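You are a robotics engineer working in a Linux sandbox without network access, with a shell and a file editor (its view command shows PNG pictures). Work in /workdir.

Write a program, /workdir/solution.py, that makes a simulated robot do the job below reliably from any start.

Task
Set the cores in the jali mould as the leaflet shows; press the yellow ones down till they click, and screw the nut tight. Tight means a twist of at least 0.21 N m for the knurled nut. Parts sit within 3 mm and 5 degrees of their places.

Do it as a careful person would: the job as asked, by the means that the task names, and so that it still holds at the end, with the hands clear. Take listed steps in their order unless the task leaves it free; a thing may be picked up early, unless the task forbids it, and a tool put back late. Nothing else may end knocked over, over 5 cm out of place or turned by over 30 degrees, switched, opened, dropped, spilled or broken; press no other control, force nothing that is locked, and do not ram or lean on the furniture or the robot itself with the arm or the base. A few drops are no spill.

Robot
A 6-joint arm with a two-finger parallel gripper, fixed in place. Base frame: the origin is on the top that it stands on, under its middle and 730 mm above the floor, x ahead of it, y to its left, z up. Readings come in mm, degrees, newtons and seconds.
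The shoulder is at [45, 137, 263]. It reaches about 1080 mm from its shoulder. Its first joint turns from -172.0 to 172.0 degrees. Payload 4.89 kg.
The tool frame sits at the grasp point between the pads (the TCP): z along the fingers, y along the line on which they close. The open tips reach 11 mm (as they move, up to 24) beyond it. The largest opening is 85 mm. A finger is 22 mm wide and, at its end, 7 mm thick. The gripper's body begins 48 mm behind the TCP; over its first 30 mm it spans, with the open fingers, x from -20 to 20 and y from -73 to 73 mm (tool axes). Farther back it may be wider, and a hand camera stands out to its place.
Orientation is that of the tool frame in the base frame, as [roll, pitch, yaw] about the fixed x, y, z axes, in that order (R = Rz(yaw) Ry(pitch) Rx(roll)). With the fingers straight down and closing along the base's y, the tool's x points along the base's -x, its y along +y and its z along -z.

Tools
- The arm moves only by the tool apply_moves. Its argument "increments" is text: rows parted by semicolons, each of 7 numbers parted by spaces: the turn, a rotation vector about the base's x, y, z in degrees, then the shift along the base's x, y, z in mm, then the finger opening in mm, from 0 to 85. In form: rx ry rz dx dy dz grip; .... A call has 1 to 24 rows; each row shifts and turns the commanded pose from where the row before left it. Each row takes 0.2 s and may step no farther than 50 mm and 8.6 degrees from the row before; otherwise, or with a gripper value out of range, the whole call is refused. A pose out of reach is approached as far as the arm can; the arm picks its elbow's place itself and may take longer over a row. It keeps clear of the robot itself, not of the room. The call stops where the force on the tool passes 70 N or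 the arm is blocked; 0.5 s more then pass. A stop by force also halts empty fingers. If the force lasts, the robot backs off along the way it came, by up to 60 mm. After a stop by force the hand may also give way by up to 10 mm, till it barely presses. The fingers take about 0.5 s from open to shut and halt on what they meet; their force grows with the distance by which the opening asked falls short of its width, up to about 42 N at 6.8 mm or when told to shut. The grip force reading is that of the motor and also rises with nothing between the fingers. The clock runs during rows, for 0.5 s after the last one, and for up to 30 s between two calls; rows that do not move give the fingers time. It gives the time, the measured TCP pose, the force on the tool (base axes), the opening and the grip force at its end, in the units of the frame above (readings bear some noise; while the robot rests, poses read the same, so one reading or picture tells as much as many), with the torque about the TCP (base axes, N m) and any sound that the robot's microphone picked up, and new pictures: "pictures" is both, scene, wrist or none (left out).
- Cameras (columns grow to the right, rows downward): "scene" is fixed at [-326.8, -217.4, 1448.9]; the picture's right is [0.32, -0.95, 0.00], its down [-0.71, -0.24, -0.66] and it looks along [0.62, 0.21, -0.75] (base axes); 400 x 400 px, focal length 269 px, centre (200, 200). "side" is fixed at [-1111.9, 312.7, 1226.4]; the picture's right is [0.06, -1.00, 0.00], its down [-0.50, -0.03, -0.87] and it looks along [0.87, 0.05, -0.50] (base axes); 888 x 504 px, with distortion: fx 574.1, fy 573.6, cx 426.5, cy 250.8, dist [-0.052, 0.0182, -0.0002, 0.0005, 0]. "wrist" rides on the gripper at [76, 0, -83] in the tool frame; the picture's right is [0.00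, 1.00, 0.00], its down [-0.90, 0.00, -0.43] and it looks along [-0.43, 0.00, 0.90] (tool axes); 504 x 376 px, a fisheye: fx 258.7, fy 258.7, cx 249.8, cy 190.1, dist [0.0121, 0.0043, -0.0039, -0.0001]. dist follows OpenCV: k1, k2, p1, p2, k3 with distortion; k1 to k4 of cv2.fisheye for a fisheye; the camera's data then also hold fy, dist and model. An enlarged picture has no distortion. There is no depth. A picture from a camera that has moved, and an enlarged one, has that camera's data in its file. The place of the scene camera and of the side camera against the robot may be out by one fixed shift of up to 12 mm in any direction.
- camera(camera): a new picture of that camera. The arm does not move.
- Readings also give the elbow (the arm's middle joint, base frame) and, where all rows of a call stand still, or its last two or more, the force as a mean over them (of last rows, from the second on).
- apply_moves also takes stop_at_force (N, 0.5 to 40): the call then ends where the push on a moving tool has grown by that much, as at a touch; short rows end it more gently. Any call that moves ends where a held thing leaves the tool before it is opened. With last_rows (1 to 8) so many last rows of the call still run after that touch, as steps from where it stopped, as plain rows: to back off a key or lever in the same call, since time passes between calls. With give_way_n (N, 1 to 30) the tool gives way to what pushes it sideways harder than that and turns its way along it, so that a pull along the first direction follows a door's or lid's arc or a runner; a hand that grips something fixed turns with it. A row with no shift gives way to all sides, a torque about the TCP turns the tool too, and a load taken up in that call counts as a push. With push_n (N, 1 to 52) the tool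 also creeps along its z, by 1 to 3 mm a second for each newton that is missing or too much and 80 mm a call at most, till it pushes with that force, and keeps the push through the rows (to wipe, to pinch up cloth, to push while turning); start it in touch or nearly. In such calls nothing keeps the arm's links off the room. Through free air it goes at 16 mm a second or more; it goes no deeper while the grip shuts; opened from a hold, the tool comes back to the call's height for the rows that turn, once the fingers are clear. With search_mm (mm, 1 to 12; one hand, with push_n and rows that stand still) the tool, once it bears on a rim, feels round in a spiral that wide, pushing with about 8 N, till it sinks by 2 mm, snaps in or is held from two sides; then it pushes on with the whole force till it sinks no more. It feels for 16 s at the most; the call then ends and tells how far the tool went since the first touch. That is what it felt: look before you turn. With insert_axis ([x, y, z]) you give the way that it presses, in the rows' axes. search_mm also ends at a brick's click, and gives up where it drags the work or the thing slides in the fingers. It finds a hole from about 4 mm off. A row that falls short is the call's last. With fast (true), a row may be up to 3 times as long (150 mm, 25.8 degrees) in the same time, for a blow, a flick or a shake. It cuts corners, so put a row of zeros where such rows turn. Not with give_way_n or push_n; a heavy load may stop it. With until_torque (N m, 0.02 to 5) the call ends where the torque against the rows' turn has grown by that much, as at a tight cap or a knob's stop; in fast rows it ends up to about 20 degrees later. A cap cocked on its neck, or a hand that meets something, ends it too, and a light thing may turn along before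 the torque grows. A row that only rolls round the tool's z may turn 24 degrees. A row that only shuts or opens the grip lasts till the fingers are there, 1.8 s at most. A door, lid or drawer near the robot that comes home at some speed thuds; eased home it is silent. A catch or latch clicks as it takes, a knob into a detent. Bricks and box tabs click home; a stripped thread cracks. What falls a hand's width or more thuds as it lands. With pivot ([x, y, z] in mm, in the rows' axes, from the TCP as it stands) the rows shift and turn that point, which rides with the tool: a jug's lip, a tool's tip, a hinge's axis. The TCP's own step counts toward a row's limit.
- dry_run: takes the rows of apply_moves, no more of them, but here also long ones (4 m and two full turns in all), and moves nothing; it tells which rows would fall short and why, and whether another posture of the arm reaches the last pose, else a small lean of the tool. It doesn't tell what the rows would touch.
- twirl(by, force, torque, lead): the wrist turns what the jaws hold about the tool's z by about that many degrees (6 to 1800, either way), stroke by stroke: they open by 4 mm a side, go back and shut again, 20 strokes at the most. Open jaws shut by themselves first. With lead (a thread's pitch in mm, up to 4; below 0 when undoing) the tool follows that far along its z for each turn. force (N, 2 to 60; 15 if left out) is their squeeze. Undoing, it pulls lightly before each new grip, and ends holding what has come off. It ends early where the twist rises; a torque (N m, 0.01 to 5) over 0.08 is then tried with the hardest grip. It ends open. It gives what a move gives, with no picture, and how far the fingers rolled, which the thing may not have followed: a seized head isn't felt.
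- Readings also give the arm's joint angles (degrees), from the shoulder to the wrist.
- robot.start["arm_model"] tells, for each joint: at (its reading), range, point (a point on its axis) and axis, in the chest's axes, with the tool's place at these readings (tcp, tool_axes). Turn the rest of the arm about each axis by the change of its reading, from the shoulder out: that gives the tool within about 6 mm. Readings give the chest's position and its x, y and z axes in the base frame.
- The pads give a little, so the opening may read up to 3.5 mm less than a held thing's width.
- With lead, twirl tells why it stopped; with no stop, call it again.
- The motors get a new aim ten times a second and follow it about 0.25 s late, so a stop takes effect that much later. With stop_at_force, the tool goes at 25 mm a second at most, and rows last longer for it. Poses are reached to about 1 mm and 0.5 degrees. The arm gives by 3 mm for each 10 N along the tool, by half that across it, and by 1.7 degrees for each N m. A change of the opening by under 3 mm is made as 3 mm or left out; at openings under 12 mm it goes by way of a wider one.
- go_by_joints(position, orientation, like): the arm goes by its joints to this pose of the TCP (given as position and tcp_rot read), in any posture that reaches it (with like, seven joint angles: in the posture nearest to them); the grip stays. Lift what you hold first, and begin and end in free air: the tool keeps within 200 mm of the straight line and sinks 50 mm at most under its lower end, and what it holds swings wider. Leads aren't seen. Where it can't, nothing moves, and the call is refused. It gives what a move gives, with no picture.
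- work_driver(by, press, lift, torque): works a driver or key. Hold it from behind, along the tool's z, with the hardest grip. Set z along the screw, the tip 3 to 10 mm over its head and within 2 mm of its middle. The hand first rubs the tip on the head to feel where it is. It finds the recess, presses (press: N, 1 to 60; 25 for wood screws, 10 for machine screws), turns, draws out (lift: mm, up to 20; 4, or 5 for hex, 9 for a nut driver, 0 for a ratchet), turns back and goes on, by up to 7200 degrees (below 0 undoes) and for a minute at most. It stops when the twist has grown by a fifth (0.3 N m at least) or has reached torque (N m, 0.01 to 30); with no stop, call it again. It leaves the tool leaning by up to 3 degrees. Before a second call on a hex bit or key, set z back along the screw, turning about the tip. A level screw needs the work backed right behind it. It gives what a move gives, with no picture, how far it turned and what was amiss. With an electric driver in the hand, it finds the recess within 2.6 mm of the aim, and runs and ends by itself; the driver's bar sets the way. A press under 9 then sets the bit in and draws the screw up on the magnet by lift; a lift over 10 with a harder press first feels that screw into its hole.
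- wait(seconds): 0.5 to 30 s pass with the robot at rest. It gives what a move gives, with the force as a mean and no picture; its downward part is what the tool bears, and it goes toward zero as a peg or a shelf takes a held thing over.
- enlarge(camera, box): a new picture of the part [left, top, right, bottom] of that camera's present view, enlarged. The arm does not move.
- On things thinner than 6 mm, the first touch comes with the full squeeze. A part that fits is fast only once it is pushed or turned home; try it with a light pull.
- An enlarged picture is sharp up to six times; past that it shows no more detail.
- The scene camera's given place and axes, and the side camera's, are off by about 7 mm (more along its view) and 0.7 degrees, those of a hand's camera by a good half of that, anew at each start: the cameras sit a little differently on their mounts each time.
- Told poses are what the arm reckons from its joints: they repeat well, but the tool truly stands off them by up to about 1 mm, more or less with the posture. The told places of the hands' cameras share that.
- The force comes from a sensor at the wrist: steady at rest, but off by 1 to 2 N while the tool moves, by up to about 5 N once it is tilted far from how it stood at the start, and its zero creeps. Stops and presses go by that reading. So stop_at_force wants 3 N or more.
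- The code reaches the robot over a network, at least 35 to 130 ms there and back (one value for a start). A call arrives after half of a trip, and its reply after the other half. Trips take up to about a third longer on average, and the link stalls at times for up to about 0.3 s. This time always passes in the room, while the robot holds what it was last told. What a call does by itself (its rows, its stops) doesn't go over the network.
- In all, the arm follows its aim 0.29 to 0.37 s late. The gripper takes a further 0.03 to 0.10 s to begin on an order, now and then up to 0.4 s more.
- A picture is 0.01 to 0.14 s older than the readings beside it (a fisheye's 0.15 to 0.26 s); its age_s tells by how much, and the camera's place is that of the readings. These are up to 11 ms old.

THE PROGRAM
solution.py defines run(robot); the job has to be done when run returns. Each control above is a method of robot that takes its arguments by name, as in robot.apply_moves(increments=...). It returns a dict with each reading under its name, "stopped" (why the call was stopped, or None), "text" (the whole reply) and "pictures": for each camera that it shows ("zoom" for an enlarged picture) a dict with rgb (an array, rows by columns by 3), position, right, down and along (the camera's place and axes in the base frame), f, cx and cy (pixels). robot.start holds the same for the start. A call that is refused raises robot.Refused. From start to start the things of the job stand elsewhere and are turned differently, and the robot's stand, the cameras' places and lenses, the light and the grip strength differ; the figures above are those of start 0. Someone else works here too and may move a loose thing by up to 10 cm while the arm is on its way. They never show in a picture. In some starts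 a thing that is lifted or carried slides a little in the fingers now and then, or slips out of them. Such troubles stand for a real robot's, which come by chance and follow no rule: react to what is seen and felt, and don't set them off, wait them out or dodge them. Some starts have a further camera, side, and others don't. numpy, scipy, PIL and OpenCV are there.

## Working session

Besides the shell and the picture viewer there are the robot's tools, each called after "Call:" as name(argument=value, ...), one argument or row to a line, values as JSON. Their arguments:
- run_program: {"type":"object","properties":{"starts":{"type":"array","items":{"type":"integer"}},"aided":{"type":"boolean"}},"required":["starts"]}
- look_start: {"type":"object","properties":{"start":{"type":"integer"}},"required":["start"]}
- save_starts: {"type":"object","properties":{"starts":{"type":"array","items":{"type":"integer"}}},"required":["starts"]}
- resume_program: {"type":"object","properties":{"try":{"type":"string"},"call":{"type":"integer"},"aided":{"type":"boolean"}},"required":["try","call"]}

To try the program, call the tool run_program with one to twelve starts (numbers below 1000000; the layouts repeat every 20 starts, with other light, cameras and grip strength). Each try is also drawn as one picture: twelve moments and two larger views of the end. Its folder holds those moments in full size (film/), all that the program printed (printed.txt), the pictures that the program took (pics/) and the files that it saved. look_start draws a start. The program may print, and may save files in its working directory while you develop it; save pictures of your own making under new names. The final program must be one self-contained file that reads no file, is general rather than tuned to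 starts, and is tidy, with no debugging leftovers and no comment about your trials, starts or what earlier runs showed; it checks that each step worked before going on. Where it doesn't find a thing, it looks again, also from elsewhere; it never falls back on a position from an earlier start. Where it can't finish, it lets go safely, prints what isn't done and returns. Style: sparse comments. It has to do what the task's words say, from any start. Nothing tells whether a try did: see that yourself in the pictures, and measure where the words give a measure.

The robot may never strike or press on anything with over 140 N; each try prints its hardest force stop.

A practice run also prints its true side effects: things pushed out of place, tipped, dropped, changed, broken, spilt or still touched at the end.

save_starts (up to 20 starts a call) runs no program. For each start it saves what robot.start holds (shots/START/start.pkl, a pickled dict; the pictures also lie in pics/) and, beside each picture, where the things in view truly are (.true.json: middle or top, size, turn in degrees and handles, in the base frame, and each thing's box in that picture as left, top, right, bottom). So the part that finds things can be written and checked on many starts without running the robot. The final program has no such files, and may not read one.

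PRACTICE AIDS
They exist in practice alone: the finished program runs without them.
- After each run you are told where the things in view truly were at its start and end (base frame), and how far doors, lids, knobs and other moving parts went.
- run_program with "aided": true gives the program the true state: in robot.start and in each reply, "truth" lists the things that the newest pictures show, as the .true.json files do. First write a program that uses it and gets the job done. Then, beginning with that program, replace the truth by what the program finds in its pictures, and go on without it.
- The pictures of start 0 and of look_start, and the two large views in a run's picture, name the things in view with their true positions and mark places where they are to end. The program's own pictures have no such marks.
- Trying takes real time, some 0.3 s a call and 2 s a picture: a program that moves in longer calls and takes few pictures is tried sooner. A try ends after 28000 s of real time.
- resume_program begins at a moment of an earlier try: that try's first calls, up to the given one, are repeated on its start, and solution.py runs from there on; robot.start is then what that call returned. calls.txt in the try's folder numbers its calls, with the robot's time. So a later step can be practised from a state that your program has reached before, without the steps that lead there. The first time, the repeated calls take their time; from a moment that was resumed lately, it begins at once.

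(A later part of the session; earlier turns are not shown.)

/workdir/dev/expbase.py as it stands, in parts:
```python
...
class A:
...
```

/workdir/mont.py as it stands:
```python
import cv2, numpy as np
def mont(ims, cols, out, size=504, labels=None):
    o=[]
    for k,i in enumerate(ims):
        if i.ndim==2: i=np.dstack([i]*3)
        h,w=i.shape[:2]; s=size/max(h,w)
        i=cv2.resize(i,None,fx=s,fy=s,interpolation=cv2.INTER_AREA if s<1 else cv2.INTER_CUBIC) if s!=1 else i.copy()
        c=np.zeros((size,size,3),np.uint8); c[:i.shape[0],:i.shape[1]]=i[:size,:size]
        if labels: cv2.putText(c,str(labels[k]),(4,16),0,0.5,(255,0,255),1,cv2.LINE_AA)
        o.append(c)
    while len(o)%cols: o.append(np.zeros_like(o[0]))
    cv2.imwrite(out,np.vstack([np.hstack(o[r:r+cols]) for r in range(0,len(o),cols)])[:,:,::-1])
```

View /workdir/m.png

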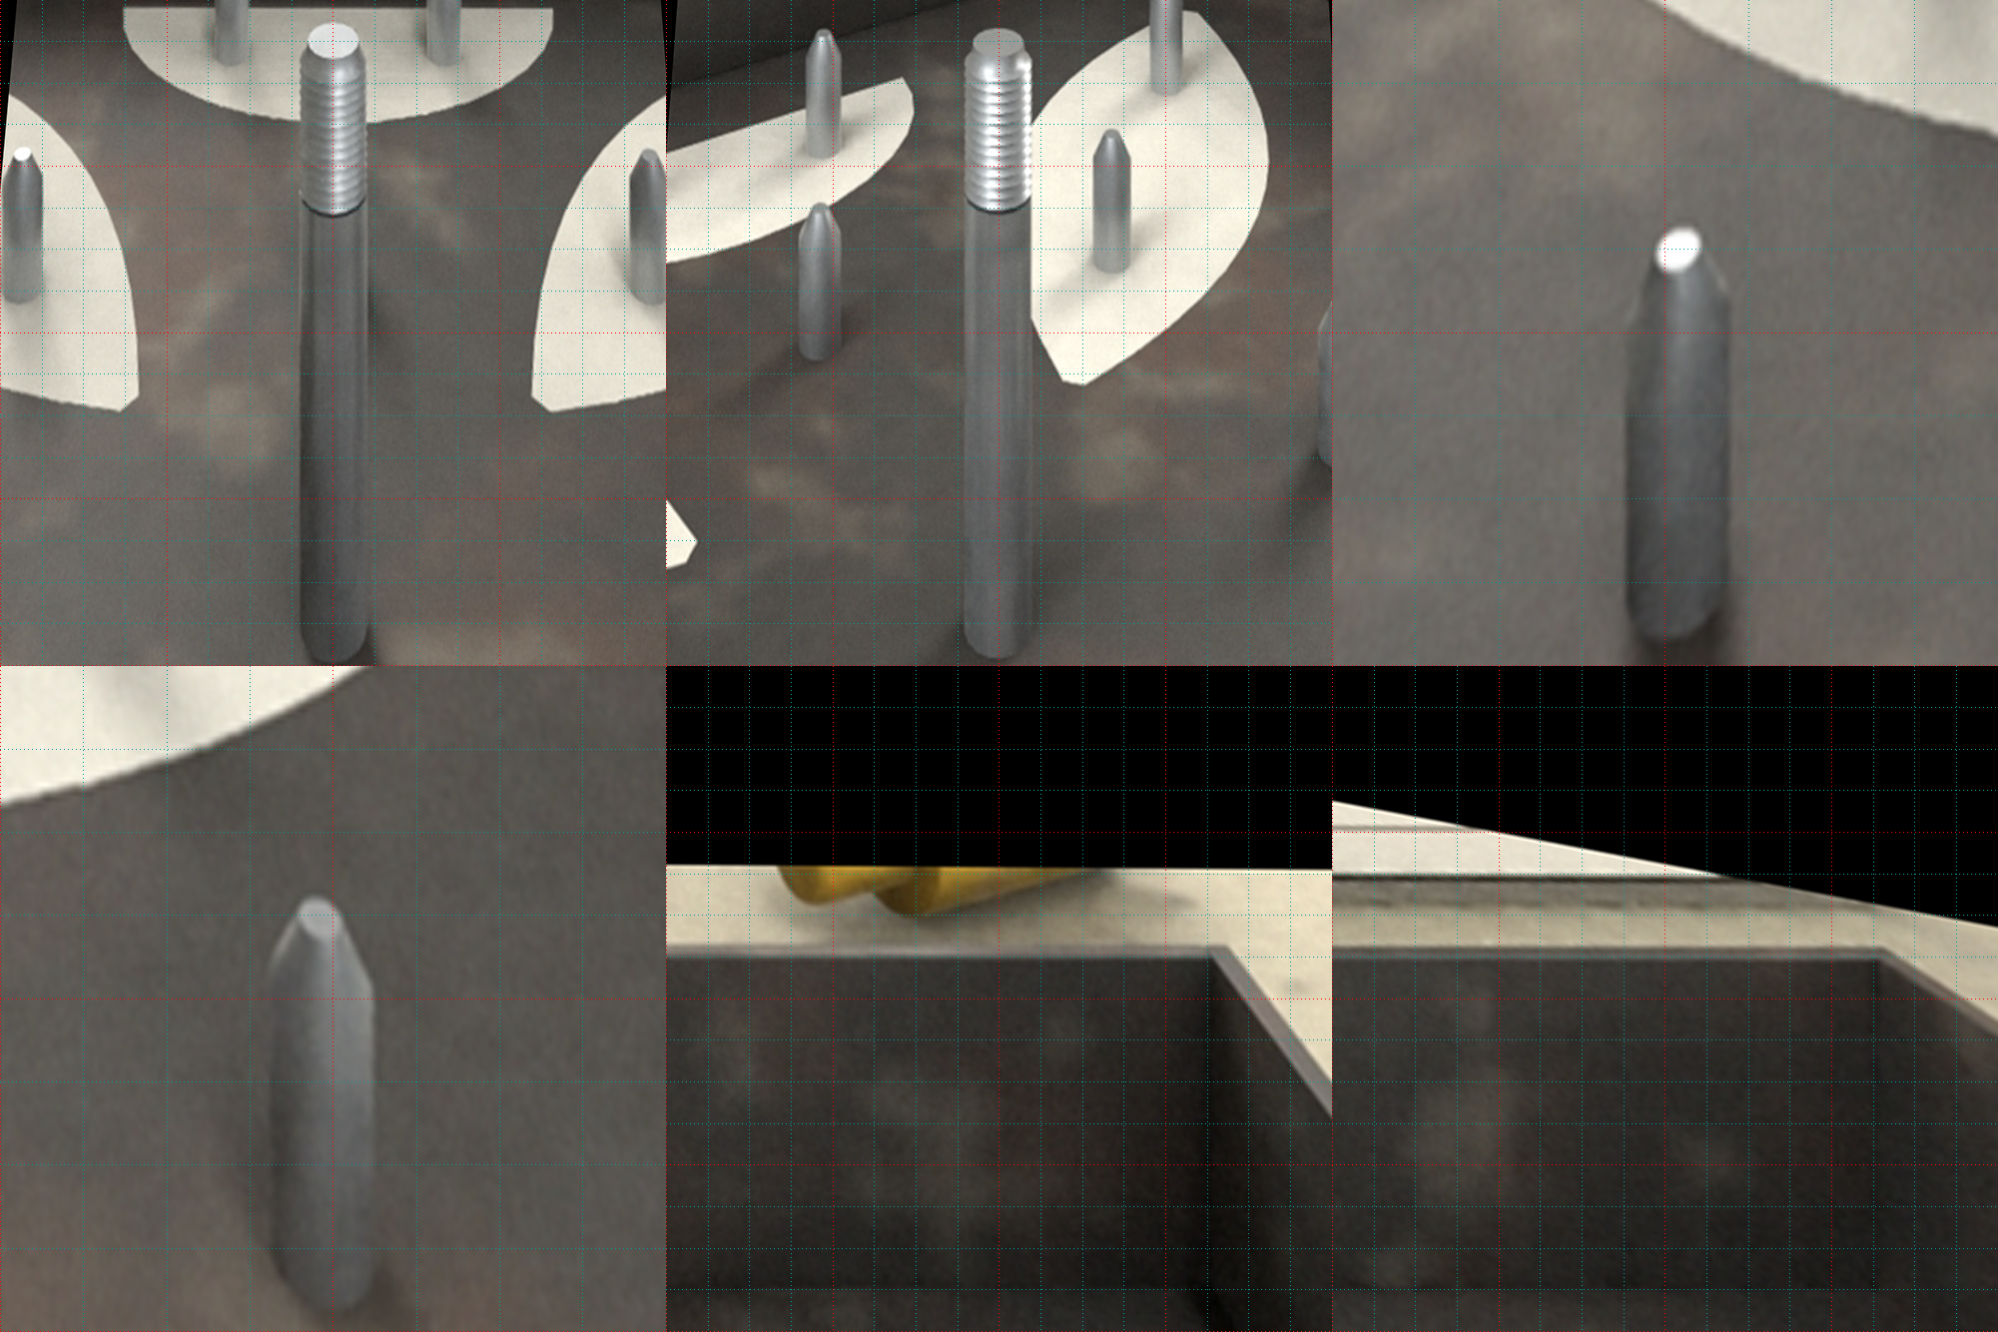

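```bash
cd /workdir; cat > dev/p1_geom.py <<'EOF'
"""Sets the cores in the jali mould, guided by the wrist camera. Units: mm, degrees, newtons."""
import itertools
from dataclasses import dataclass

import cv2
import numpy as np
from scipy.optimize import least_squares
from scipy.spatial import ConvexHull
from scipy.spatial.transform import Rotation

EX, EY, EZ = np.eye(3)


# ---------------------------------------------------------------- poses

def pose(R=np.eye(3), p=(0, 0, 0)):
    T = np.eye(4)
    T[:3, :3], T[:3, 3] = R, p
    return T


def turn(vector):
    return cv2.Rodrigues(np.radians(np.array(vector, float)))[0]


def turn_of(R):
    return Rotation.from_matrix(R[:3, :3]).as_rotvec(degrees=True)


def shift(p):
    return pose(p=p)


def flat(x, y, yaw, z=0.0):
    return pose(turn(EZ * yaw), (x, y, z))


def inv(T):
    return pose(T[:3, :3].T, -T[:3, :3].T @ T[:3, 3])


def apply(T, P):
    return np.asarray(P) @ T[:3, :3].T + T[:3, 3]


def norm(v):
    return np.linalg.norm(v, axis=-1)


def unit(v):
    v = np.asarray(v, float)
    return v / np.maximum(norm(v), 1e-9)[..., None]


def heading(v):
    return np.degrees(np.arctan2(v[1], v[0]))


def bearing(angle):
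    return np.array([np.cos(np.radians(angle)), np.sin(np.radians(angle)), 0.0])


def angle_between(a, b):
    return np.degrees(np.arccos(np.clip(unit(a) @ unit(b), -1, 1)))


def wrap(angle, period=360.0):
    return (angle + period / 2) % period - period / 2


def aligning(a, b):
    """The least turn that takes direction a to direction b."""
    axis = np.cross(a, b)
    if norm(axis) < 1e-9:
        axis = np.cross(a, [0.36, 0.48, 0.8])
    return turn(unit(axis) * angle_between(a, b))


def nudged(T, x, about):
    """T shifted by x[:3] and turned by x[3:] about its own point `about`, in the outer axes."""
    R = turn(x[3:]) @ T[:3, :3]
    return pose(R, apply(T, about) + x[:3] - R @ about)


def blend(A, B, s):
    R = turn(turn_of(B[:3, :3] @ A[:3, :3].T) * s) @ A[:3, :3]
    return pose(R, A[:3, 3] * (1 - s) + B[:3, 3] * s)


def apart(A, B):
    return norm(A[:3, 3] - B[:3, 3]), norm(turn_of(A[:3, :3] @ B[:3, :3].T))


def downward(yaw, lean=0.0, toward=0.0):
    """Tool axes with the camera opposite `yaw` and the fingers leaning toward a heading."""
    return turn(np.cross(-EZ, bearing(toward)) * lean) @ turn(EZ * yaw) @ np.diag([-1.0, 1, -1])


# ---------------------------------------------------------------- shapes

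def ring(radius, count=40):
    a = np.arange(count) * 2 * np.pi / count
    return radius * np.c_[np.cos(a), np.sin(a)]


def along_outline(points, step):
    """Middles, directions and lengths of short pieces of a closed outline."""
    return along_edges(points, np.roll(points, -1, 0), step)[:3]


def along_edges(a, b, step):
    length = norm(b - a)
    count = np.maximum(1, np.round(length / step)).astype(int)
    edge = np.repeat(np.arange(len(a)), count)
    s = np.concatenate([(np.arange(n) + 0.5) / n for n in count])[:, None]
    return a[edge] + (b - a)[edge] * s, unit(b - a)[edge], (length / count)[edge], edge


class Convex:
    def __init__(self, corners):
        self.corners = np.array(corners, float)
        planes = ConvexHull(self.corners).equations
        planes = planes[np.unique(planes.round(4) + 0.0, axis=0, return_index=True)[1]]
        self.normals, self.offsets = planes[:, :3], planes[:, 3]
        self.middle = (self.corners.min(0) + self.corners.max(0)) / 2
        self.radius = norm(self.corners - self.middle).max()

    def distance(self, P):
        return (P @ self.normals.T + self.offsets).max(-1)

    def hides(self, P, eye, grown=0.0):
        """Which of the points it covers as seen from the eye."""
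        start = P @ self.normals.T + self.offsets - grown
        slope = (eye - P) @ self.normals.T
        slope[np.abs(slope) < 1e-9] = 1e-9
        t = -start / slope
        enter = np.where(slope < 0, t, 0).max(1)
        leave = np.where(slope > 0, t, 1).min(1)
        return (leave - enter) * norm(eye - P) > 0.3


def box(x, y, z):
    return Convex(list(itertools.product(x, y, z)))


class Prism(Convex):
    """An anticlockwise outline stacked at (height, scale) levels, with its edges sampled."""

    def __init__(self, outline, levels):
        rings = np.array([np.c_[outline * s, np.full(len(outline), z)] for z, s in levels])
        super().__init__(rings.reshape(-1, 3))
        ahead = np.roll(rings, -1, 1)
        sides = unit(np.cross((ahead - rings)[:-1], rings[1:] - rings[:-1]))
        cap = np.tile(EZ, (1, len(outline), 1))
        a, b, left, right = (np.concatenate(pair).reshape(-1, 3) for pair in (
            (rings, rings[:-1]), (ahead, rings[1:]),
            (np.concatenate([-cap, sides]), np.roll(sides, 1, 1)),
            (np.concatenate([sides, cap]), sides)))
        self.points, self.tangents, self.lengths, edge = along_edges(a, b, 2.0)
        self.left, self.right = left[edge], right[edge]
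        self.sharp = (self.left * self.right).sum(1) < 0.3
EOF
cat > dev/t_col.py <<'EOF'
import pickle, json, numpy as np, cv2
np.set_printoptions(precision=2, suppress=True, linewidth=170)
def proj(w,P):
    C=np.array([w['right'],w['down'],w['along']]); v=(P-w['position'])@C.T
    th=np.arctan2(np.hypot(v[...,0],v[...,1]),v[...,2]); k=w['dist']; td=th*(1+k[0]*th**2+k[1]*th**4+k[2]*th**6+k[3]*th**8)
    return v[...,:2]/np.hypot(v[...,0],v[...,1])[...,None]*td[...,None]*w['f']+[w['cx']-.5,w['cy']-.5]
for s in range(20):
    d=pickle.load(open(f'shots/{s}/start.pkl','rb')); w=d['pictures']['wrist']; im=w['rgb'].astype(float)
    l=np.log(im+8); ch=np.dstack([l[...,0]-l[...,1],l[...,2]-l[...,1]])
    T=json.load(open(f'shots/{s}/pics/000_wrist.true.json'))['things']
    out={}; tb=[]
    for t in T:
        if 'core' not in t['name'] and 'nut' not in t['name']: continue
        u,v=proj(w,np.array(t['centre'])).round().astype(int)
        if not(20<u<484 and 20<v<220): continue
        big=ch[v-20:v+20,u-20:u+20].reshape(-1,2); 
        br=im[v-20:v+20,u-20:u+20].reshape(-1,3); m=br.min(1)>np.median(br.min(1))
        tb.append(np.r_[np.median(big[m],0),np.median(br[m][:,1])])
        out.setdefault(t['name'][:5],[]).append(np.r_[np.median(ch[v-3:v+4,u-3:u+4].reshape(-1,2),0)-tb[-1][:2], np.median(im[v-3:v+4,u-3:u+4,1])/tb[-1][2]])
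    print(s,'table',np.median(tb,0) if tb else None,' '.join(f'{k}{np.median(v,0)}' for k,v in sorted(out.items())))
EOF
python3 dev/t_col.py
```

```text
0 table [  0.05  -0.12 183.5 ] fan c[-0.34  0.43  0.44] petal[0.74 0.05 0.34] small[ 0.13 -0.52  1.  ]
1 table [  0.03  -0.12 136.  ] centr[-0.27 -0.1   0.82] fan c[-0.29  0.45  0.69] petal[0.69 0.04 0.5 ]
2 table [  0.1   -0.19 147.  ] centr[-0.36 -0.15  0.43] fan c[-0.2   0.34  0.77] small[ 0.13 -0.55  1.1 ]
3 table [ 0.01 -0.04 95.  ] centr[-0.21 -0.09  0.72] fan c[-0.26  0.36  0.73] knurl[ 0.2  -0.66  0.52]
4 table [  0.09  -0.11 106.  ] petal[0.65 0.05 0.51]
5 table None 
6 table [ -0.01  -0.06 116.  ] centr[-0.33 -0.12  0.84] fan c[-0.3   0.43  0.68] knurl[ 0.18 -0.74  0.89]
7 table [  0.08  -0.14 152.5 ] centr[-0.43 -0.16  0.49] fan c[-0.32  0.45  0.54]
8 table [ -0.02  -0.03 124.  ] fan c[-0.3   0.42  0.52] knurl[ 0.2  -0.79  0.88]
9 table [  0.05  -0.1  133.5 ] centr[-0.3  -0.12  0.67] fan c[-0.18  0.31  0.69] knurl[ 0.19 -0.62  0.52] petal[0.33 0.03 0.6 ]
10 table [ 0.29 -0.17 78.5 ] fan c[-0.27  0.41  0.68] petal[ 0.53 -0.03  0.44]
11 table [  0.01  -0.1  118.5 ] centr[-0.35 -0.15  0.68] fan c[-0.3   0.44  0.5 ] knurl[ 0.19 -0.81  1.27] petal[0.67 0.05 0.4 ] small[ 0.14 -0.63  0.87]
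12 table [ -0.04   0.02 122.  ] fan c[-0.3   0.41  0.63] knurl[ 0.2  -0.72  0.59] small[ 0.14 -0.64  0.95]
13 table [ -0.02  -0.09 132.5 ] centr[-0.34 -0.11  0.84] fan c[-0.34  0.44  0.42] knurl[ 0.19 -0.73  0.8 ]
14 table [  0.06  -0.13 110.  ] fan c[-0.28  0.43  0.69] knurl[ 0.2  -0.78  0.65]
15 table [  0.04  -0.08 118.  ] centr[-0.38 -0.16  0.83] fan c[-0.29  0.41  0.57] knurl[ 0.21 -0.74  0.82]
16 table [  0.06  -0.1  118.  ] centr[-0.28 -0.15  0.85] fan c[-0.33  0.43  0.58] knurl[ 0.22 -0.84  0.65]
17 table [-0.01 -0.07 79.5 ] fan c[-0.29  0.42  0.71] knurl[ 0.22 -0.86  0.94]
18 table [  0.    -0.09 130.  ] fan c[-0.3   0.43  0.66] knurl[ 0.2  -0.73  0.75] small[ 0.13 -0.6   0.97]
19 table [  0.06  -0.09 123.  ] centr[-0.3  -0.15  0.65] fan c[-0.29  0.42  0.53] knurl[ 0.15 -0.65  1.06]
```

```bash
cd /workdir; cat > dev/p2_models.py <<'EOF'


# ---------------------------------------------------------------- the things of the job

FLOOR, PIN_TOP, WALL_TOP, STUD_TOP = 4.0, 24.0, 44.0, 74.0
WALL_IN, WALL_OUT, FLANGE = 125.0, 128.0, 140.0
BODY, KNOB_TOP = 40.0, 58.0


def petal_outline():
    x = np.linspace(50, -50, 25)
    y = np.sqrt(74.0 ** 2 - x ** 2) - 53.0
    return np.r_[np.c_[x, y], np.c_[-x, -y]]


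def fan_outline():
    a = np.linspace(0, np.pi, 25)
    return np.c_[40 * np.cos(a), 28 * np.sin(a) - 12]


def knob(radius):
    return Prism(ring(radius, 24), [(BODY, 1), (KNOB_TOP - 1.5, 1), (KNOB_TOP - 0.4, 0.93), (KNOB_TOP, 0.8)])


@dataclass(eq=False)
class Kind:
    """A sort of part. Its frame sits in the middle of its base, z toward the knob."""
    name: str
    tint: tuple
    solids: list
    holes: list
    period: float
    seats: list

    def __post_init__(self):
        self.corners = np.vstack([s.corners for s in self.solids])
        self.height = self.corners[:, 2].max()
        self.middle = np.array([0, 0, 0.4 * self.height if self.height > BODY else self.height / 2])
        self.radius = norm(self.corners - self.middle).max()

    def edges(self, eye):
        """Edge points seen from the eye: place, direction, outward side, length, sort."""
        out = []
        for s in self.solids:
            ray = unit(eye - s.points)
            left, right = (ray * s.left).sum(1), (ray * s.right).sum(1)
            rim = left * right < 0
            keep = rim | (s.sharp & (left > 0.1) & (right > 0.1))
            for other in self.solids:
                if other is not s:
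                    keep[keep] = ~other.hides(s.points[keep], eye, -0.05)
                    rim[keep] &= ~other.hides(s.points[keep], s.points[keep] - 300 * ray[keep])
                    rim[keep] &= other.distance(s.points[keep]) > 0.1
            out.append((s.points[keep], s.tangents[keep], (s.left + s.right)[keep], s.lengths[keep],
                        np.where(rim[keep], OUTLINE, CREASE)))
        for x, z, radius, facing in self.holes:
            if facing * unit(eye - [x, 0, z])[2] > 0.25:
                P, tangents, lengths = along_outline(np.c_[ring(radius, 20) + [x, 0], np.full(20, z)], 2.0)
                keep = ~np.any([s.hides(P, eye, -0.05) for s in self.solids], 0)
                out.append((P[keep], tangents[keep], (P - [x, 0, z])[keep], 1.5 * lengths[keep],
                            np.full(keep.sum(), DARK_INSIDE)))
        return [np.concatenate(column) for column in zip(*out)]


OUTLINE, CREASE, DARK_INSIDE, LIGHT_INSIDE = range(4)


def seats_around(radius, first, turned):
    return [flat(0, 0, first + 90 * k) @ flat(radius, 0, turned, FLOOR) for k in range(4)]


def through(xs, top, radius):
    return [(x, z, radius, facing) for x in xs for z, facing in ((0.0, -1), (top, 1))]


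UPRIGHT = [(0, 1), (BODY, 1)]
CENTRE = Kind('centre core', (-0.32, -0.13),
              [Prism(ring(24), UPRIGHT), Prism(ring(14), [(BODY, 1), (52, 1)])],
              through([0], 52, 4.6), 0, [flat(0, 0, 0, FLOOR)])
NUT = Kind('knurled nut', (0.20, -0.72), [Prism(ring(15, 12), [(0, 1), (16, 1)])],
           through([0], 16, 4.3), 30, [flat(0, 0, 0, FLOOR + 52)])
ROUND = Kind('yellow core', (0.13, -0.58), [Prism(ring(12, 32), UPRIGHT), knob(7.5)],
             [(0, 0.0, 3.5, -1)], 0, seats_around(54, 0, 0))
PETAL = Kind('petal core', (0.66, 0.05), [Prism(petal_outline(), UPRIGHT), knob(7)],
             through([-24, 24], BODY, 3.6), 180, seats_around(90, 45, 0))
FAN = Kind('fan core', (-0.30, 0.43), [Prism(fan_outline(), UPRIGHT), knob(7)],
           through([-20, 20], BODY, 3.6), 360, seats_around(95, 0, 90))
LEAFLET_ORDER = (CENTRE, NUT, ROUND, PETAL, FAN)


@dataclass(eq=False)
class Part:
    kind: Kind
    pose: np.ndarray

    @property
    def middle(self):
        return apply(self.pose, self.kind.middle)

    @property
    def solids(self):
        return [(self.pose, s) for s in self.kind.solids]


class MouldShape:
    """The mould's frame lies on the table under the stud."""
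    middle = np.zeros(3)
    tint = None

    def __init__(self):
        wall = box((WALL_IN, WALL_OUT), (-WALL_OUT, WALL_OUT), (0, WALL_TOP)).corners
        self.walls = [Convex(apply(flat(0, 0, 90 * k), wall)) for k in range(4)]
        self.plate = box((-FLANGE, FLANGE), (-FLANGE, FLANGE), (0, FLOOR))
        self.stud = Prism(ring(4, 8), [(0, 1), (STUD_TOP, 1)])
        self.pins = [Prism(ring(3, 6) + apply(seat, [x, 0, 0])[:2], [(0, 1), (PIN_TOP, 1)])
                     for kind in (ROUND, PETAL, FAN) for seat in kind.seats for x in {h[0] for h in kind.holes}]
        self.marks = [apply(seat, np.c_[outline, np.zeros(len(outline))])
                      for kind, outline in ((PETAL, petal_outline()), (FAN, fan_outline())) for seat in kind.seats]
        self.mark_edges = [np.concatenate(c) for c in zip(*(along_outline(m, 4.0) for m in self.marks))]
        rim = np.array([[1, 1, 0], [-1, 1, 0], [-1, -1, 0], [1, -1, 0]]) * WALL_OUT + EZ * WALL_TOP
        self.rim_edges = along_outline(rim, 6.0)

    def edges(self, eye):
        P, tangents, lengths = self.mark_edges
        keep = ~np.any([s.hides(P, eye, 0.5) for s in self.walls + [self.stud]], 0)
        out = [(P[keep], tangents[keep], np.cross(tangents, EZ)[keep], lengths[keep],
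                np.full(keep.sum(), LIGHT_INSIDE))]
        P, tangents, lengths = self.rim_edges
        outward = np.cross(tangents, EZ)
        keep = (unit(P - eye) * outward).sum(1) > 0.3
        out.append((P[keep], tangents[keep], outward[keep], 0.3 * lengths[keep], np.full(keep.sum(), DARK_INSIDE)))
        return [np.concatenate(column) for column in zip(*out)]


MOULD = MouldShape()


# ---------------------------------------------------------------- the hand

def tip_reach(width):
    """How far the fingertips reach beyond the TCP at an opening."""
    return 24.5 - 57.15 * (1 - np.sqrt(1 - (width / 114.3 - 0.096) ** 2))


def finger_joints(width):
    """(y, z) of a finger's inner and outer knuckle and of the roots of their links."""
    half, tip = width / 2, tip_reach(width)
    s = width / 85
    return np.array([[half + 7.5, tip - 45], [half + 24.5, tip - 51], [13, -79], [54 + 8 * s ** 0.6, -64 - 24 * s]])


def hand_solids(width):
    """What hides things from the wrist camera, in the tool frame."""
    half, tip = width / 2, tip_reach(width)
    inner, outer, inner_root, outer_root = finger_joints(width)
    square = np.array(list(itertools.product((-6.5, 6.5), repeat=2)))
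    out = [box((-20, 20), (-24, 24), (-90, -49))]
    for side in (1, -1):
        out.append(box((-11, 11), (side * half, side * (half + 7)), (tip - 38, tip)))
        out.append(box((-7.5, 7.5), (side * (half + 7), side * (half + 13.5)), (tip - 40, tip - 6)))
        for a, b, wide in ((inner, outer, 14), (inner, inner_root, 19), (outer, outer_root, 13)):
            out.append(Convex([(x, side * y, z) for x in (-wide, wide) for y, z in np.r_[a + square, b + square]]))
    return out
EOF
cat > dev/p3_vision.py <<'EOF'


# ---------------------------------------------------------------- pictures

def chroma(rgb):
    logs = np.log(np.asarray(rgb, np.float32) + 8)
    return logs[..., [0, 2]] - logs[..., [1, 1]]


def sample(image, uv):
    uv = np.asarray(uv, np.float32)
    return cv2.remap(image, uv[..., 0], uv[..., 1], cv2.INTER_LINEAR, borderMode=cv2.BORDER_REPLICATE)


class View:
    """A picture with its camera's pose and the pose and opening of the hand that took it."""

    def __init__(self, picture, tool, mount, width, table_tint):
        self.rgb = np.asarray(picture['rgb'], np.float32)
        self.grey = self.rgb.mean(2)
        self.size = np.array(self.grey.shape[::-1])
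        self.f = np.array([picture['f'], picture.get('fy', picture['f'])])
        self.centre = np.array([picture['cx'], picture['cy']]) - 0.5
        self.fisheye = picture['dist'] if picture.get('model') == 'fisheye' else None
        self.tool, self.camera = tool, tool @ mount
        self.hand = [(tool, s) for s in hand_solids(width)]
        self.table_tint = table_tint
        self._tinted = {}

    @property
    def eye(self):
        return self.camera[:3, 3]

    def _bent(self, angle):
        return angle * np.polyval([*self.fisheye[::-1], 1], angle ** 2)

    def project(self, P, camera=None):
        v = apply(inv(self.camera if camera is None else camera), P)
        if self.fisheye is None:
            return v[..., :2] / np.maximum(v[..., 2:], 1e-3) * self.f + self.centre
        angle = np.minimum(np.arctan2(norm(v[..., :2]), v[..., 2]), 1.5)
        return unit(v[..., :2]) * self._bent(angle)[..., None] * self.f + self.centre

    def ray(self, uv):
        xy = (np.asarray(uv, float) - self.centre) / self.f
        if self.fisheye is None:
            return self.camera[:3, :3] @ unit([*xy, 1])
        angle = np.interp(norm(xy), self._bent(np.linspace(0, 1.5, 150)), np.linspace(0, 1.5, 150))
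        return self.camera[:3, :3] @ [*(unit(xy) * np.sin(angle)), np.cos(angle)]

    def inside(self, uv, border=3):
        ok = ((uv >= border) & (uv < self.size - border - 1)).all(-1)
        return ok if self.fisheye is None else ok & (norm((uv - self.centre) / self.f) < 1.02)

    def pixel(self, P):
        """The size of a pixel at a point."""
        return norm(P - self.eye) / self.f[0]

    def hidden(self, P, solids=(), grown=1.0):
        out = np.zeros(len(P), bool)
        if len(P) == 0:
            return out
        rays = unit(P - self.eye)
        for T, s in [*self.hand, *solids]:
            to = apply(T, s.middle) - self.eye
            near = ~out & (norm(np.cross(rays, to)) < s.radius + 3 * grown)
            if near.any():
                back = inv(T)
                out[near] = s.hides(apply(back, P[near]), apply(back, self.eye), grown)
        return out

    def shows(self, P, solids=()):
        return self.inside(self.project(P)) & ~self.hidden(P, solids)

    def tinted(self, tint):
        """For each pixel, from 0 to 1, how much it has the tint."""
        if tint not in self._tinted:
            c = chroma(cv2.GaussianBlur(self.rgb, (0, 0), 0.6)) - self.table_tint
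            way = np.array(tint) / np.dot(tint, tint)
            along, across = c @ way, np.abs(c @ [way[1], -way[0]])
            level = along - 1.5 * np.maximum(across - 0.12 - 0.15 * along, 0)
            self._tinted[tint] = np.clip((level - 0.15) / 0.7, 0, 1).astype(np.float32)
        return self._tinted[tint]


# ---------------------------------------------------------------- fitting outlines

@dataclass
class Match:
    """Edge points of a model and the picture's edges nearest to them."""
    view: View
    points: np.ndarray
    normals: np.ndarray
    targets: np.ndarray
    weights: np.ndarray
    lengths: np.ndarray
    pixel: float

    def misses(self, T, camera=None):
        uv = self.view.project(apply(T, self.points), camera)
        return ((uv - self.targets) * self.normals).sum(1) * self.pixel


def match_edges(view, shape, T, reach, covers=()):
    P, tangents, outward, lengths, sorts = shape.edges(apply(inv(T), view.eye))
    uv = view.project(apply(T, P))
    step = (view.project(apply(T, P + 0.1 * tangents)) - uv) * 10
    along = unit(step)
    normals = np.c_[along[:, 1], -along[:, 0]]
    normals *= np.where(((view.project(apply(T, P + 0.1 * outward)) - uv) * normals).sum(1) < 0, -1, 1)[:, None]
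    pixel = view.pixel(apply(T, shape.middle))
    keep = view.inside(uv)
    keep[keep] = ~view.hidden(apply(T, P[keep]), covers, 0.7 + 0.5 * pixel)
    if not keep.any():
        return None
    lengths = (lengths * np.minimum(norm(step) * pixel, 1))[keep]
    P, uv, along, normals, sorts = P[keep], uv[keep], along[keep], normals[keep], sorts[keep, None]

    span = max(reach / pixel, 2.0)
    spacing = max(0.5, span / 24)
    lag = max(1, int(round(1 / spacing)))
    count = int(np.ceil(span / spacing)) + lag + 1
    offsets = np.arange(-count, count + 1) * spacing
    line = uv[:, None] + normals[:, None] * offsets[:, None]

    def slope(image):
        values = sum(sample(image, line + along[:, None] * s) for s in (-1, 0, 1)) / 3
        return values[:, 2 * lag:] - values[:, :-2 * lag], values[:, 2 * lag:] + values[:, :-2 * lag]

    change, level = slope(view.rgb)
    level = level.mean(2) + 30
    brighter, contrast = 2 * change.mean(2) / level, 2 * norm(change) / np.sqrt(3) / level
    strength = np.where(sorts == DARK_INSIDE, brighter, np.where(sorts == LIGHT_INSIDE, -brighter, 0.0)) / 0.35
    if shape.tint:
        fading = -slope(view.tinted(shape.tint))[0]
        strength = np.where(sorts == OUTLINE, 1.5 * fading + contrast * np.where(fading > -0.02, 2.5, 0), strength)
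        strength = np.where(sorts == CREASE, np.abs(brighter) / 0.2 * (reach < 1.6), strength)
    offsets = offsets[lag:-lag]
    peaks = (strength[:, 1:-1] >= strength[:, :-2]) & (strength[:, 1:-1] > strength[:, 2:])
    favour = np.clip(strength[:, 1:-1], 0, 1.5) * np.exp(-0.7 * (offsets[1:-1] / span) ** 2) * peaks
    rows, best = np.arange(len(P)), favour.argmax(1) + 1
    before, top, after = (strength[rows, best + k] for k in (-1, 0, 1))
    found = offsets[best] + spacing * np.clip(0.5 * (after - before) / np.maximum(2 * top - before - after, 1e-6), -1, 1)
    weights = np.clip((top - 0.15) / 0.5, 0, 1) * (favour.max(1) > 0) * lengths
    return Match(view, P, normals, uv + normals * found[:, None], weights, lengths * np.where(sorts[:, 0] == CREASE, 0.4, 1),
                 pixel)


FREE = (20, 20, 20, 20, 20, 20)
RESTING = (30, 30, 0.001, 0.001, 0.001, 60)


def fit_pose(views, shape, T, reach, freedom=FREE, covers=()):
    """Refines a pose. Returns it, the share of the model's edges found, and the length of those in view."""
    stiffness = np.diag(1 / np.square(freedom))
    finest = max(0.5, min(v.pixel(apply(T, shape.middle)) for v in views))
    reaches = [r for r in (reach, reach, reach * 0.7, reach * 0.5, reach * 0.3, reach * 0.2) if r > finest] + [finest] * 3
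    for r in reaches:
        matches = [m for m in (match_edges(v, shape, T, r, covers) for v in views) if m]
        if not matches:
            return T, 0.0, 0.0
        weights = np.concatenate([m.weights / max(m.pixel, 0.2) ** 2 for m in matches])
        scale = np.concatenate([np.full(len(m.points), max(0.3 * r, 0.6 * m.pixel)) for m in matches])

        def misses(x):
            moved = nudged(T, x, shape.middle)
            return np.concatenate([m.misses(moved) for m in matches])

        start, x = misses(np.zeros(6)), np.zeros(6)
        J = np.column_stack([(misses(e * 0.01) - start) / 0.01 for e in np.eye(6)])
        for _ in range(6):
            w = weights / (1 + ((start + J @ x) / scale) ** 2) ** 1.5
            x = -np.linalg.solve(J.T * w @ J + 100 * stiffness, J.T * w @ start)
        T = nudged(T, x, shape.middle)
    seen = sum(m.lengths.sum() for m in matches)
    hit = sum(np.minimum(2 * m.weights, m.lengths)[np.abs(m.misses(T)) < 0.25 + 0.6 * m.pixel].sum() for m in matches)
    return T, hit / max(seen, 1e-6), seen / len(views)
EOF
cat > dev/dbg.py <<'EOF'
import numpy as np, cv2, pickle, sys, importlib.util
np.set_printoptions(precision=2, suppress=True, linewidth=170)
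sys.path.insert(0,'/workdir')
from mont import mont
def load(parts):
    import types
    m=types.ModuleType('sol'); sys.modules['sol']=m
    exec(compile(''.join(open(f'/workdir/dev/{p}.py').read() for p in parts),'sol','exec'),m.__dict__); return m
def overlay(S,view,items,scale=1,covers=()):
    im=np.clip(view.rgb,0,255).astype(np.uint8)
    if scale!=1: im=cv2.resize(im,None,fx=scale,fy=scale,interpolation=cv2.INTER_CUBIC)
    for shape,T in items:
        P,_,_,_,so=shape.edges(S.apply(S.inv(T),view.eye)); W=S.apply(T,P); h=view.hidden(W,covers)
        for p,s,hh in zip(view.project(W),so,h):
            if hh: continue
            c=[(0,255,0),(0,255,255),(255,0,255),(255,0,0)][s]
            cv2.circle(im,tuple(int(v) for v in ((p+.5)*scale-.5)*16),12,c,-1,cv2.LINE_AA,4)
    return im
EOF
cat > dev/t1.py <<'EOF'
from dbg import *
import time
S=load(['p1_geom','p2_models','p3_vision'])
L=pickle.load(open('/workdir/runs/004_start1/log.pkl','rb'))
hx=np.array([0.2,-2.0,2.0,0.03,0.2,-0.3])
X=S.pose(np.array([[0,1,0],[-0.9026,0,-0.4305],[-0.4305,0,0.9026]]).T,[76.8,0,-84.8])
def V(i):
    w=L[i][2]; C=S.pose(np.c_[w['right'],w['down'],w['along']],w['position'])
    return S.View(w,C@S.inv(X),X@S.pose(S.turn(hx[3:]),hx[:3]),85,np.array([0.04,-0.15]))
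ims=[]
lie=S.pose(S.turn([0,90,0]))
for ids,k,T in [((27,29,31),S.PETAL,S.flat(589,-133,54)),((33,35,37),S.FAN,S.flat(351,-157,100)),((39,41,43),S.CENTRE,S.flat(337,-401,0)),((45,47,49),S.ROUND,S.flat(777,-218,-115+90,12)@lie@S.shift([0,0,-29])),((51,53,55),S.NUT,S.flat(203,-276,110))]:
    vs=[V(i) for i in ids]
    c=[T,S.nudged(T,np.array([0,0,0,0,0,90]),[0,0,29]),S.nudged(T,np.array([0,0,0,0,0,180]),[0,0,29]),S.nudged(T,np.array([0,0,0,0,0,-90]),[0,0,29])]
    t0=time.time()
    fs=[S.fit_pose(vs,k,t,5,S.RESTING) for t in c]; print([round(f[1],2) for f in fs],time.time()-t0)
    T=max(fs,key=lambda f:f[1])[0]
    print(k.name,T[:3,3],S.turn_of(T))
    for v in vs:
        T1,q,n=S.fit_pose([v],k,T,2); print('   ',T1[:3,3]-T[:3,3],S.turn_of(T1@S.inv(T)),round(q,2),round(n))
        ims.append(overlay(S,v,[(k,T1)]))
mont(ims,5,'/workdir/m.png',400)
for i in range(26):
    v=V(i); T,q,n=S.fit_pose([v],S.MOULD,S.flat(550,-340,0),4); print(i,L[i][0],T[:3,3],S.turn_of(T),round(q,2),round(n))
EOF
cd dev; python3 t1.py
```

```text
[np.float64(0.74), np.float64(0.13), np.float64(0.74), np.float64(0.13)] 0.42401885986328125
petal core [ 588.68 -134.02    0.  ] [-0.   -0.   54.55]
    [-0.08 -0.45 -1.74] [-0.66  0.01 -0.03] 0.86 311
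    [ 1.4  -0.31 -1.05] [ 0.16 -0.14  0.7 ] 0.77 414
    [ 0.25 -0.15  0.22] [-0.34 -0.38 -0.45] 0.83 398
[np.float64(0.8), np.float64(0.1), np.float64(0.21), np.float64(0.12)] 0.42302894592285156
fan core [ 353.51 -157.71    0.  ] [ 0.    0.   99.83]
    [-0.33  3.47  2.71] [5.6  0.63 0.38] 0.82 274
    [-0.46  0.07  1.21] [-0.04 -0.1  -0.07] 0.83 347
    [-0.68  0.05  1.27] [-0.06 -0.09 -0.05] 0.83 345
[np.float64(0.6), np.float64(0.6), np.float64(0.6), np.float64(0.6)] 0.41805291175842285
centre core [ 337.27 -402.28    0.  ] [ 0.    0.   86.44]
    [-0.39 -0.43  1.18] [ 0.05 -0.07  0.46] 0.9 322
    [-0.06 -0.12  1.41] [ 0.04  0.01 -3.82] 0.84 301
    [-0.53 -0.04  1.29] [0.06 0.06 1.18] 0.83 309
[np.float64(0.06), np.float64(0.28), np.float64(0.05), np.float64(0.61)] 0.25377392768859863
yellow core [ 790.55 -191.67   12.  ] [ 87.3   55.55 -87.3 ]
    [-0.1   1.3  -0.46] [ 0.86 -2.32  0.2 ] 0.8 170
    [0.09 0.55 0.46] [2.35 1.97 0.66] 0.87 174
    [-1.79  0.17  2.11] [1.24 1.28 0.34] 0.77 171
[np.float64(0.55), np.float64(0.55), np.float64(0.55), np.float64(0.55)] 0.23180484771728516
knurled nut [ 203.83 -276.4    -0.  ] [  0.   -0.  -70.8]
    [-1.84 -0.41  1.32] [-0.08 -0.13  0.5 ] 0.67 165
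    [-1.22 -0.41  1.35] [ 0.03 -0.16  0.65] 0.66 162
    [-1.34 -0.45  1.47] [ 0.   -0.08  0.6 ] 0.68 162
0 m0 [ 550.02 -340.96    2.55] [-0.06  0.06  0.08] 0.87 1898
1 m0 [ 550.33 -340.65    1.93] [0.02 0.03 0.09] 0.97 1937
2 m0 [ 550.14 -340.88    1.39] [-0.27  0.44  0.06] 0.91 547
3 m0 [ 549.93 -340.6     1.24] [0.15 0.17 0.06] 0.92 576
4 m0 [ 550.38 -341.      1.37] [-0.31 -0.13  0.04] 0.89 492
5 m0 [ 550.51 -340.8     1.08] [0.93 0.3  0.23] 0.91 501
6 m1 [ 549.86 -340.54    2.91] [-0.41 -0.17  0.05] 0.84 1899
7 m1 [ 550.16 -340.74    1.7 ] [-0.07  0.07  0.07] 0.98 1937
8 m1 [ 550.11 -340.95    1.64] [-0.07  0.51 -0.02] 0.89 500
9 m1 [ 549.89 -340.71    1.44] [ 0.48 -0.29 -0.03] 0.88 575
10 m1 [ 549.87 -341.23    1.92] [ 0.69 -0.69  0.39] 0.86 509
11 m1 [ 550.25 -340.41    0.91] [0.33 0.07 0.07] 0.95 571
12 m2 [ 549.4  -340.58    1.56] [ 0.08 -0.01  0.15] 0.9 1527
13 m2 [ 549.55 -340.31    1.67] [-0.07 -0.12  0.11] 0.93 1572
14 m2 [ 549.81 -340.7     1.28] [-0.   -0.4   0.17] 0.94 650
15 m2 [ 549.9  -339.99    1.22] [ 0.01 -0.49  0.11] 0.9 647
16 m2 [ 549.36 -340.55    1.35] [-0.2  -0.28  0.16] 0.84 502
17 m2 [ 548.81 -340.71    2.25] [0.23 0.09 0.28] 0.84 504
18 m2 [ 547.64 -340.54    3.66] [0.02 0.25 0.21] 0.9 247
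19 m3 [ 549.1  -339.25    1.99] [-0.07 -0.03  0.13] 0.88 1406
20 m3 [ 549.42 -339.42    2.06] [-0.08 -0.04  0.15] 0.88 1506
21 m3 [ 549.34 -338.45    2.66] [0.11 0.19 0.07] 0.85 589
22 m3 [ 549.33 -339.46    1.79] [-0.04  0.07  0.11] 0.9 921
23 m3 [ 549.69 -339.79    1.34] [-0.01  0.09  0.07] 0.9 388
24 m3 [ 549.16 -339.24    2.19] [0.02 0.14 0.14] 0.91 679
25 m3 [ 549.61 -340.03    1.16] [-0.12  0.03  0.19] 0.85 201
```

View /workdir/m.png

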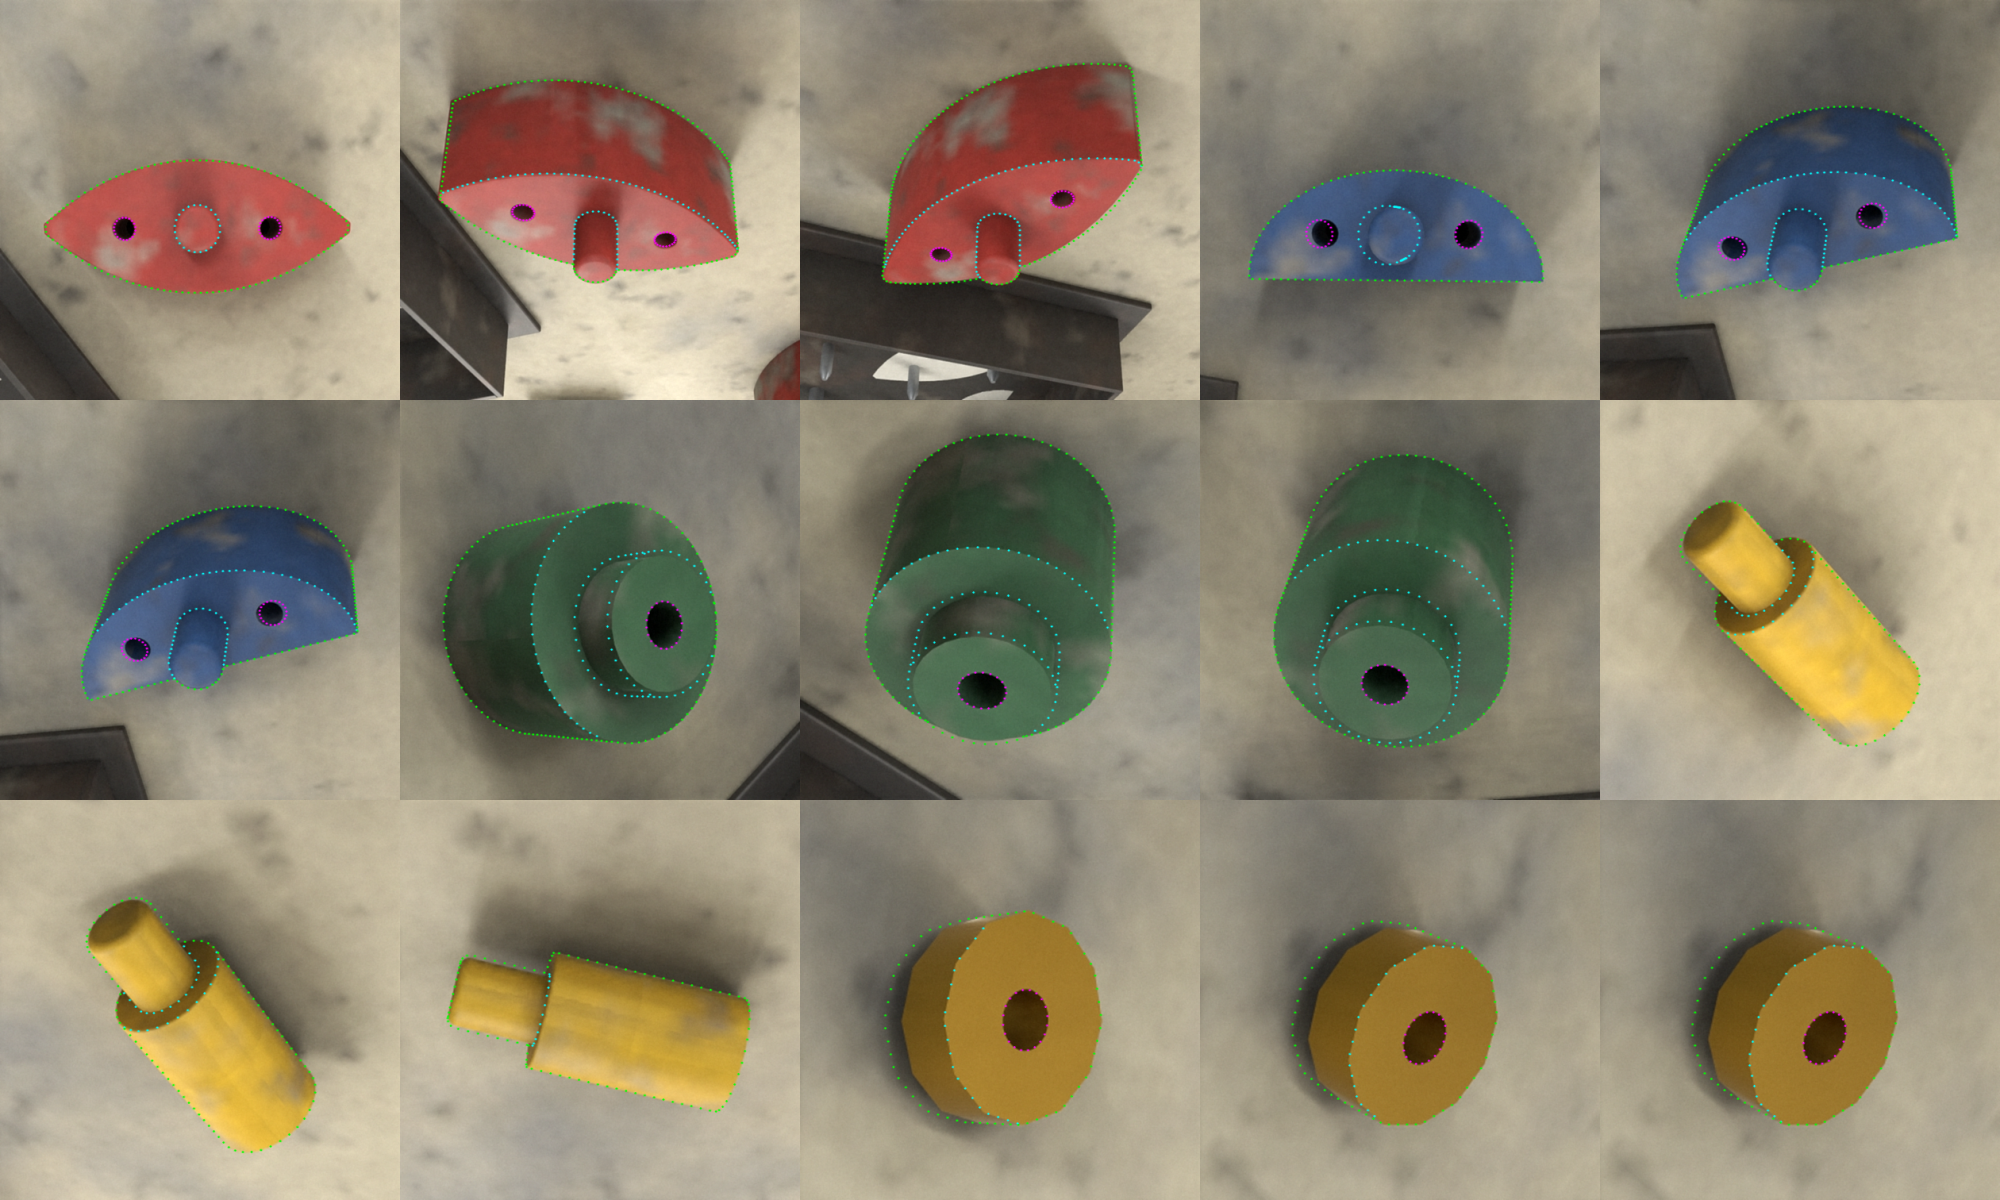

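```bash
cd /workdir; cat > dev/e3.py <<'EOF'

import pickle, time
np.set_printoptions(precision=2, suppress=True, linewidth=150)
MOUNT0=pose(np.array([[0,1,0],[-0.9026,0,-0.4305],[-0.4305,0,0.9026]]).T,[76.8,0,-84.8])
def run(robot):
    rng=np.random.default_rng(1)
    st={'r':robot.start,'g':85}
    def meas(): return pose(Rotation.from_euler('xyz',st['r']['tcp_rot'],degrees=True).as_matrix(),st['r']['position'])
    st['aim']=meas(); log=[]
    def go(T,step=45,settle=2,tag='',quiet=False):
        A=st['aim']; d,a=apart(A,T); n=int(max(1,np.ceil(d/step),np.ceil(a/8)))
        row=[*(turn_of(T[:3,:3]@A[:3,:3].T)/n),*((T[:3,3]-A[:3,3])/n),st['g']]
        rows=[row]*n+[[0]*6+[st['g']]]*settle
        for i in range(0,len(rows),24):
            st['r']=robot.apply_moves(increments=';'.join(' '.join('%.4f'%v for v in r) for r in rows[i:i+24]))
            if st['r']['stopped']: print('STOP',st['r']['stopped']); st['aim']=meas(); return
        st['aim']=T; M=meas()
        if not quiet: print(tag,st['r']['t'],M[:3,3]-T[:3,3],turn_of(M[:3,:3]@T[:3,:3].T),st['r']['joint angles'])
    def zoom(tg,sz,tag):
        w=robot.start['pictures']['wrist']; v=apply(inv(meas()@MOUNT0),tg)
        th=np.arctan2(norm(v[:2]),v[2]); uv=unit(v[:2])*th*w['f']+[w['cx'],w['cy']]; h=sz/2/norm(v)*w['f']
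        box=[int(max(0,uv[0]-h)),int(max(0,uv[1]-h)),int(min(504,uv[0]+h)),int(min(376,uv[1]+h))]
        r=robot.enlarge(camera='wrist',box=box); log.append((tag,st['r'],r['pictures']['zoom']))
    def aimat(tg,dist,R,off=-0.25): 
        cam=np.array(tg)-R@unit([off,0,1])*dist; return pose(R,cam-R@MOUNT0[:3,3])
    th={t['name']:t for t in json_truth(robot)}
    M=np.array([550,-340,4.])
    for yaw,lean,tw,d in [(0,0,0,330),(-90,0,0,330),(-170,0,0,330),(80,0,0,330),(0,25,0,330),(-40,25,-140,330),(40,25,60,330),(-90,20,-90,300),(0,0,0,240),(-90,0,0,240),(0,0,0,450)]:
        if yaw==80: go(aimat(M,330,downward(-40)))
        go(aimat(M,d,downward(yaw,lean,tw)),settle=3,tag='cal'); zoom(M,300,'cal')
    for i in range(8):
        P=M+[*rng.uniform(-90,90,2),90]; R=downward(rng.uniform(-90,60))
        go(pose(R,P+[0,0,60]),tag='A',settle=0); go(pose(R,P+[0,0,60]),tag='  wait',settle=2)
        go(pose(R,P+[0,0,60]),tag='  wait',settle=6)
        go(pose(R,P+[0.5,-0.4,20]),tag='  down40',step=12,settle=2)
        go(pose(R,P+[0.5,-0.4,10]),tag='  down10',step=3,settle=2)
    go(pose(downward(0),[400,-300,200]))
    for name,p,sz,views in [('nut',[203,-276,8],50,[(-150,0,0),(-150,40,-150),(-150,55,-150),(170,50,170)]),('green',[337,-401,26],80,[(170,45,170)])]:
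        for yaw,lean,tw in views:
            if yaw==170: yaw=-190
            go(pose(downward(-100),[300,-300,250]),quiet=True) if lean==0 else 0
            go(aimat(p,200,downward(yaw,lean,tw),-0.5),settle=3); zoom(p,sz,name)
    pickle.dump(log,open('log.pkl','wb'))
def json_truth(robot): return []
EOF
cat dev/p1_geom.py dev/e3.py > solution.py
```

```text
(no output)
```

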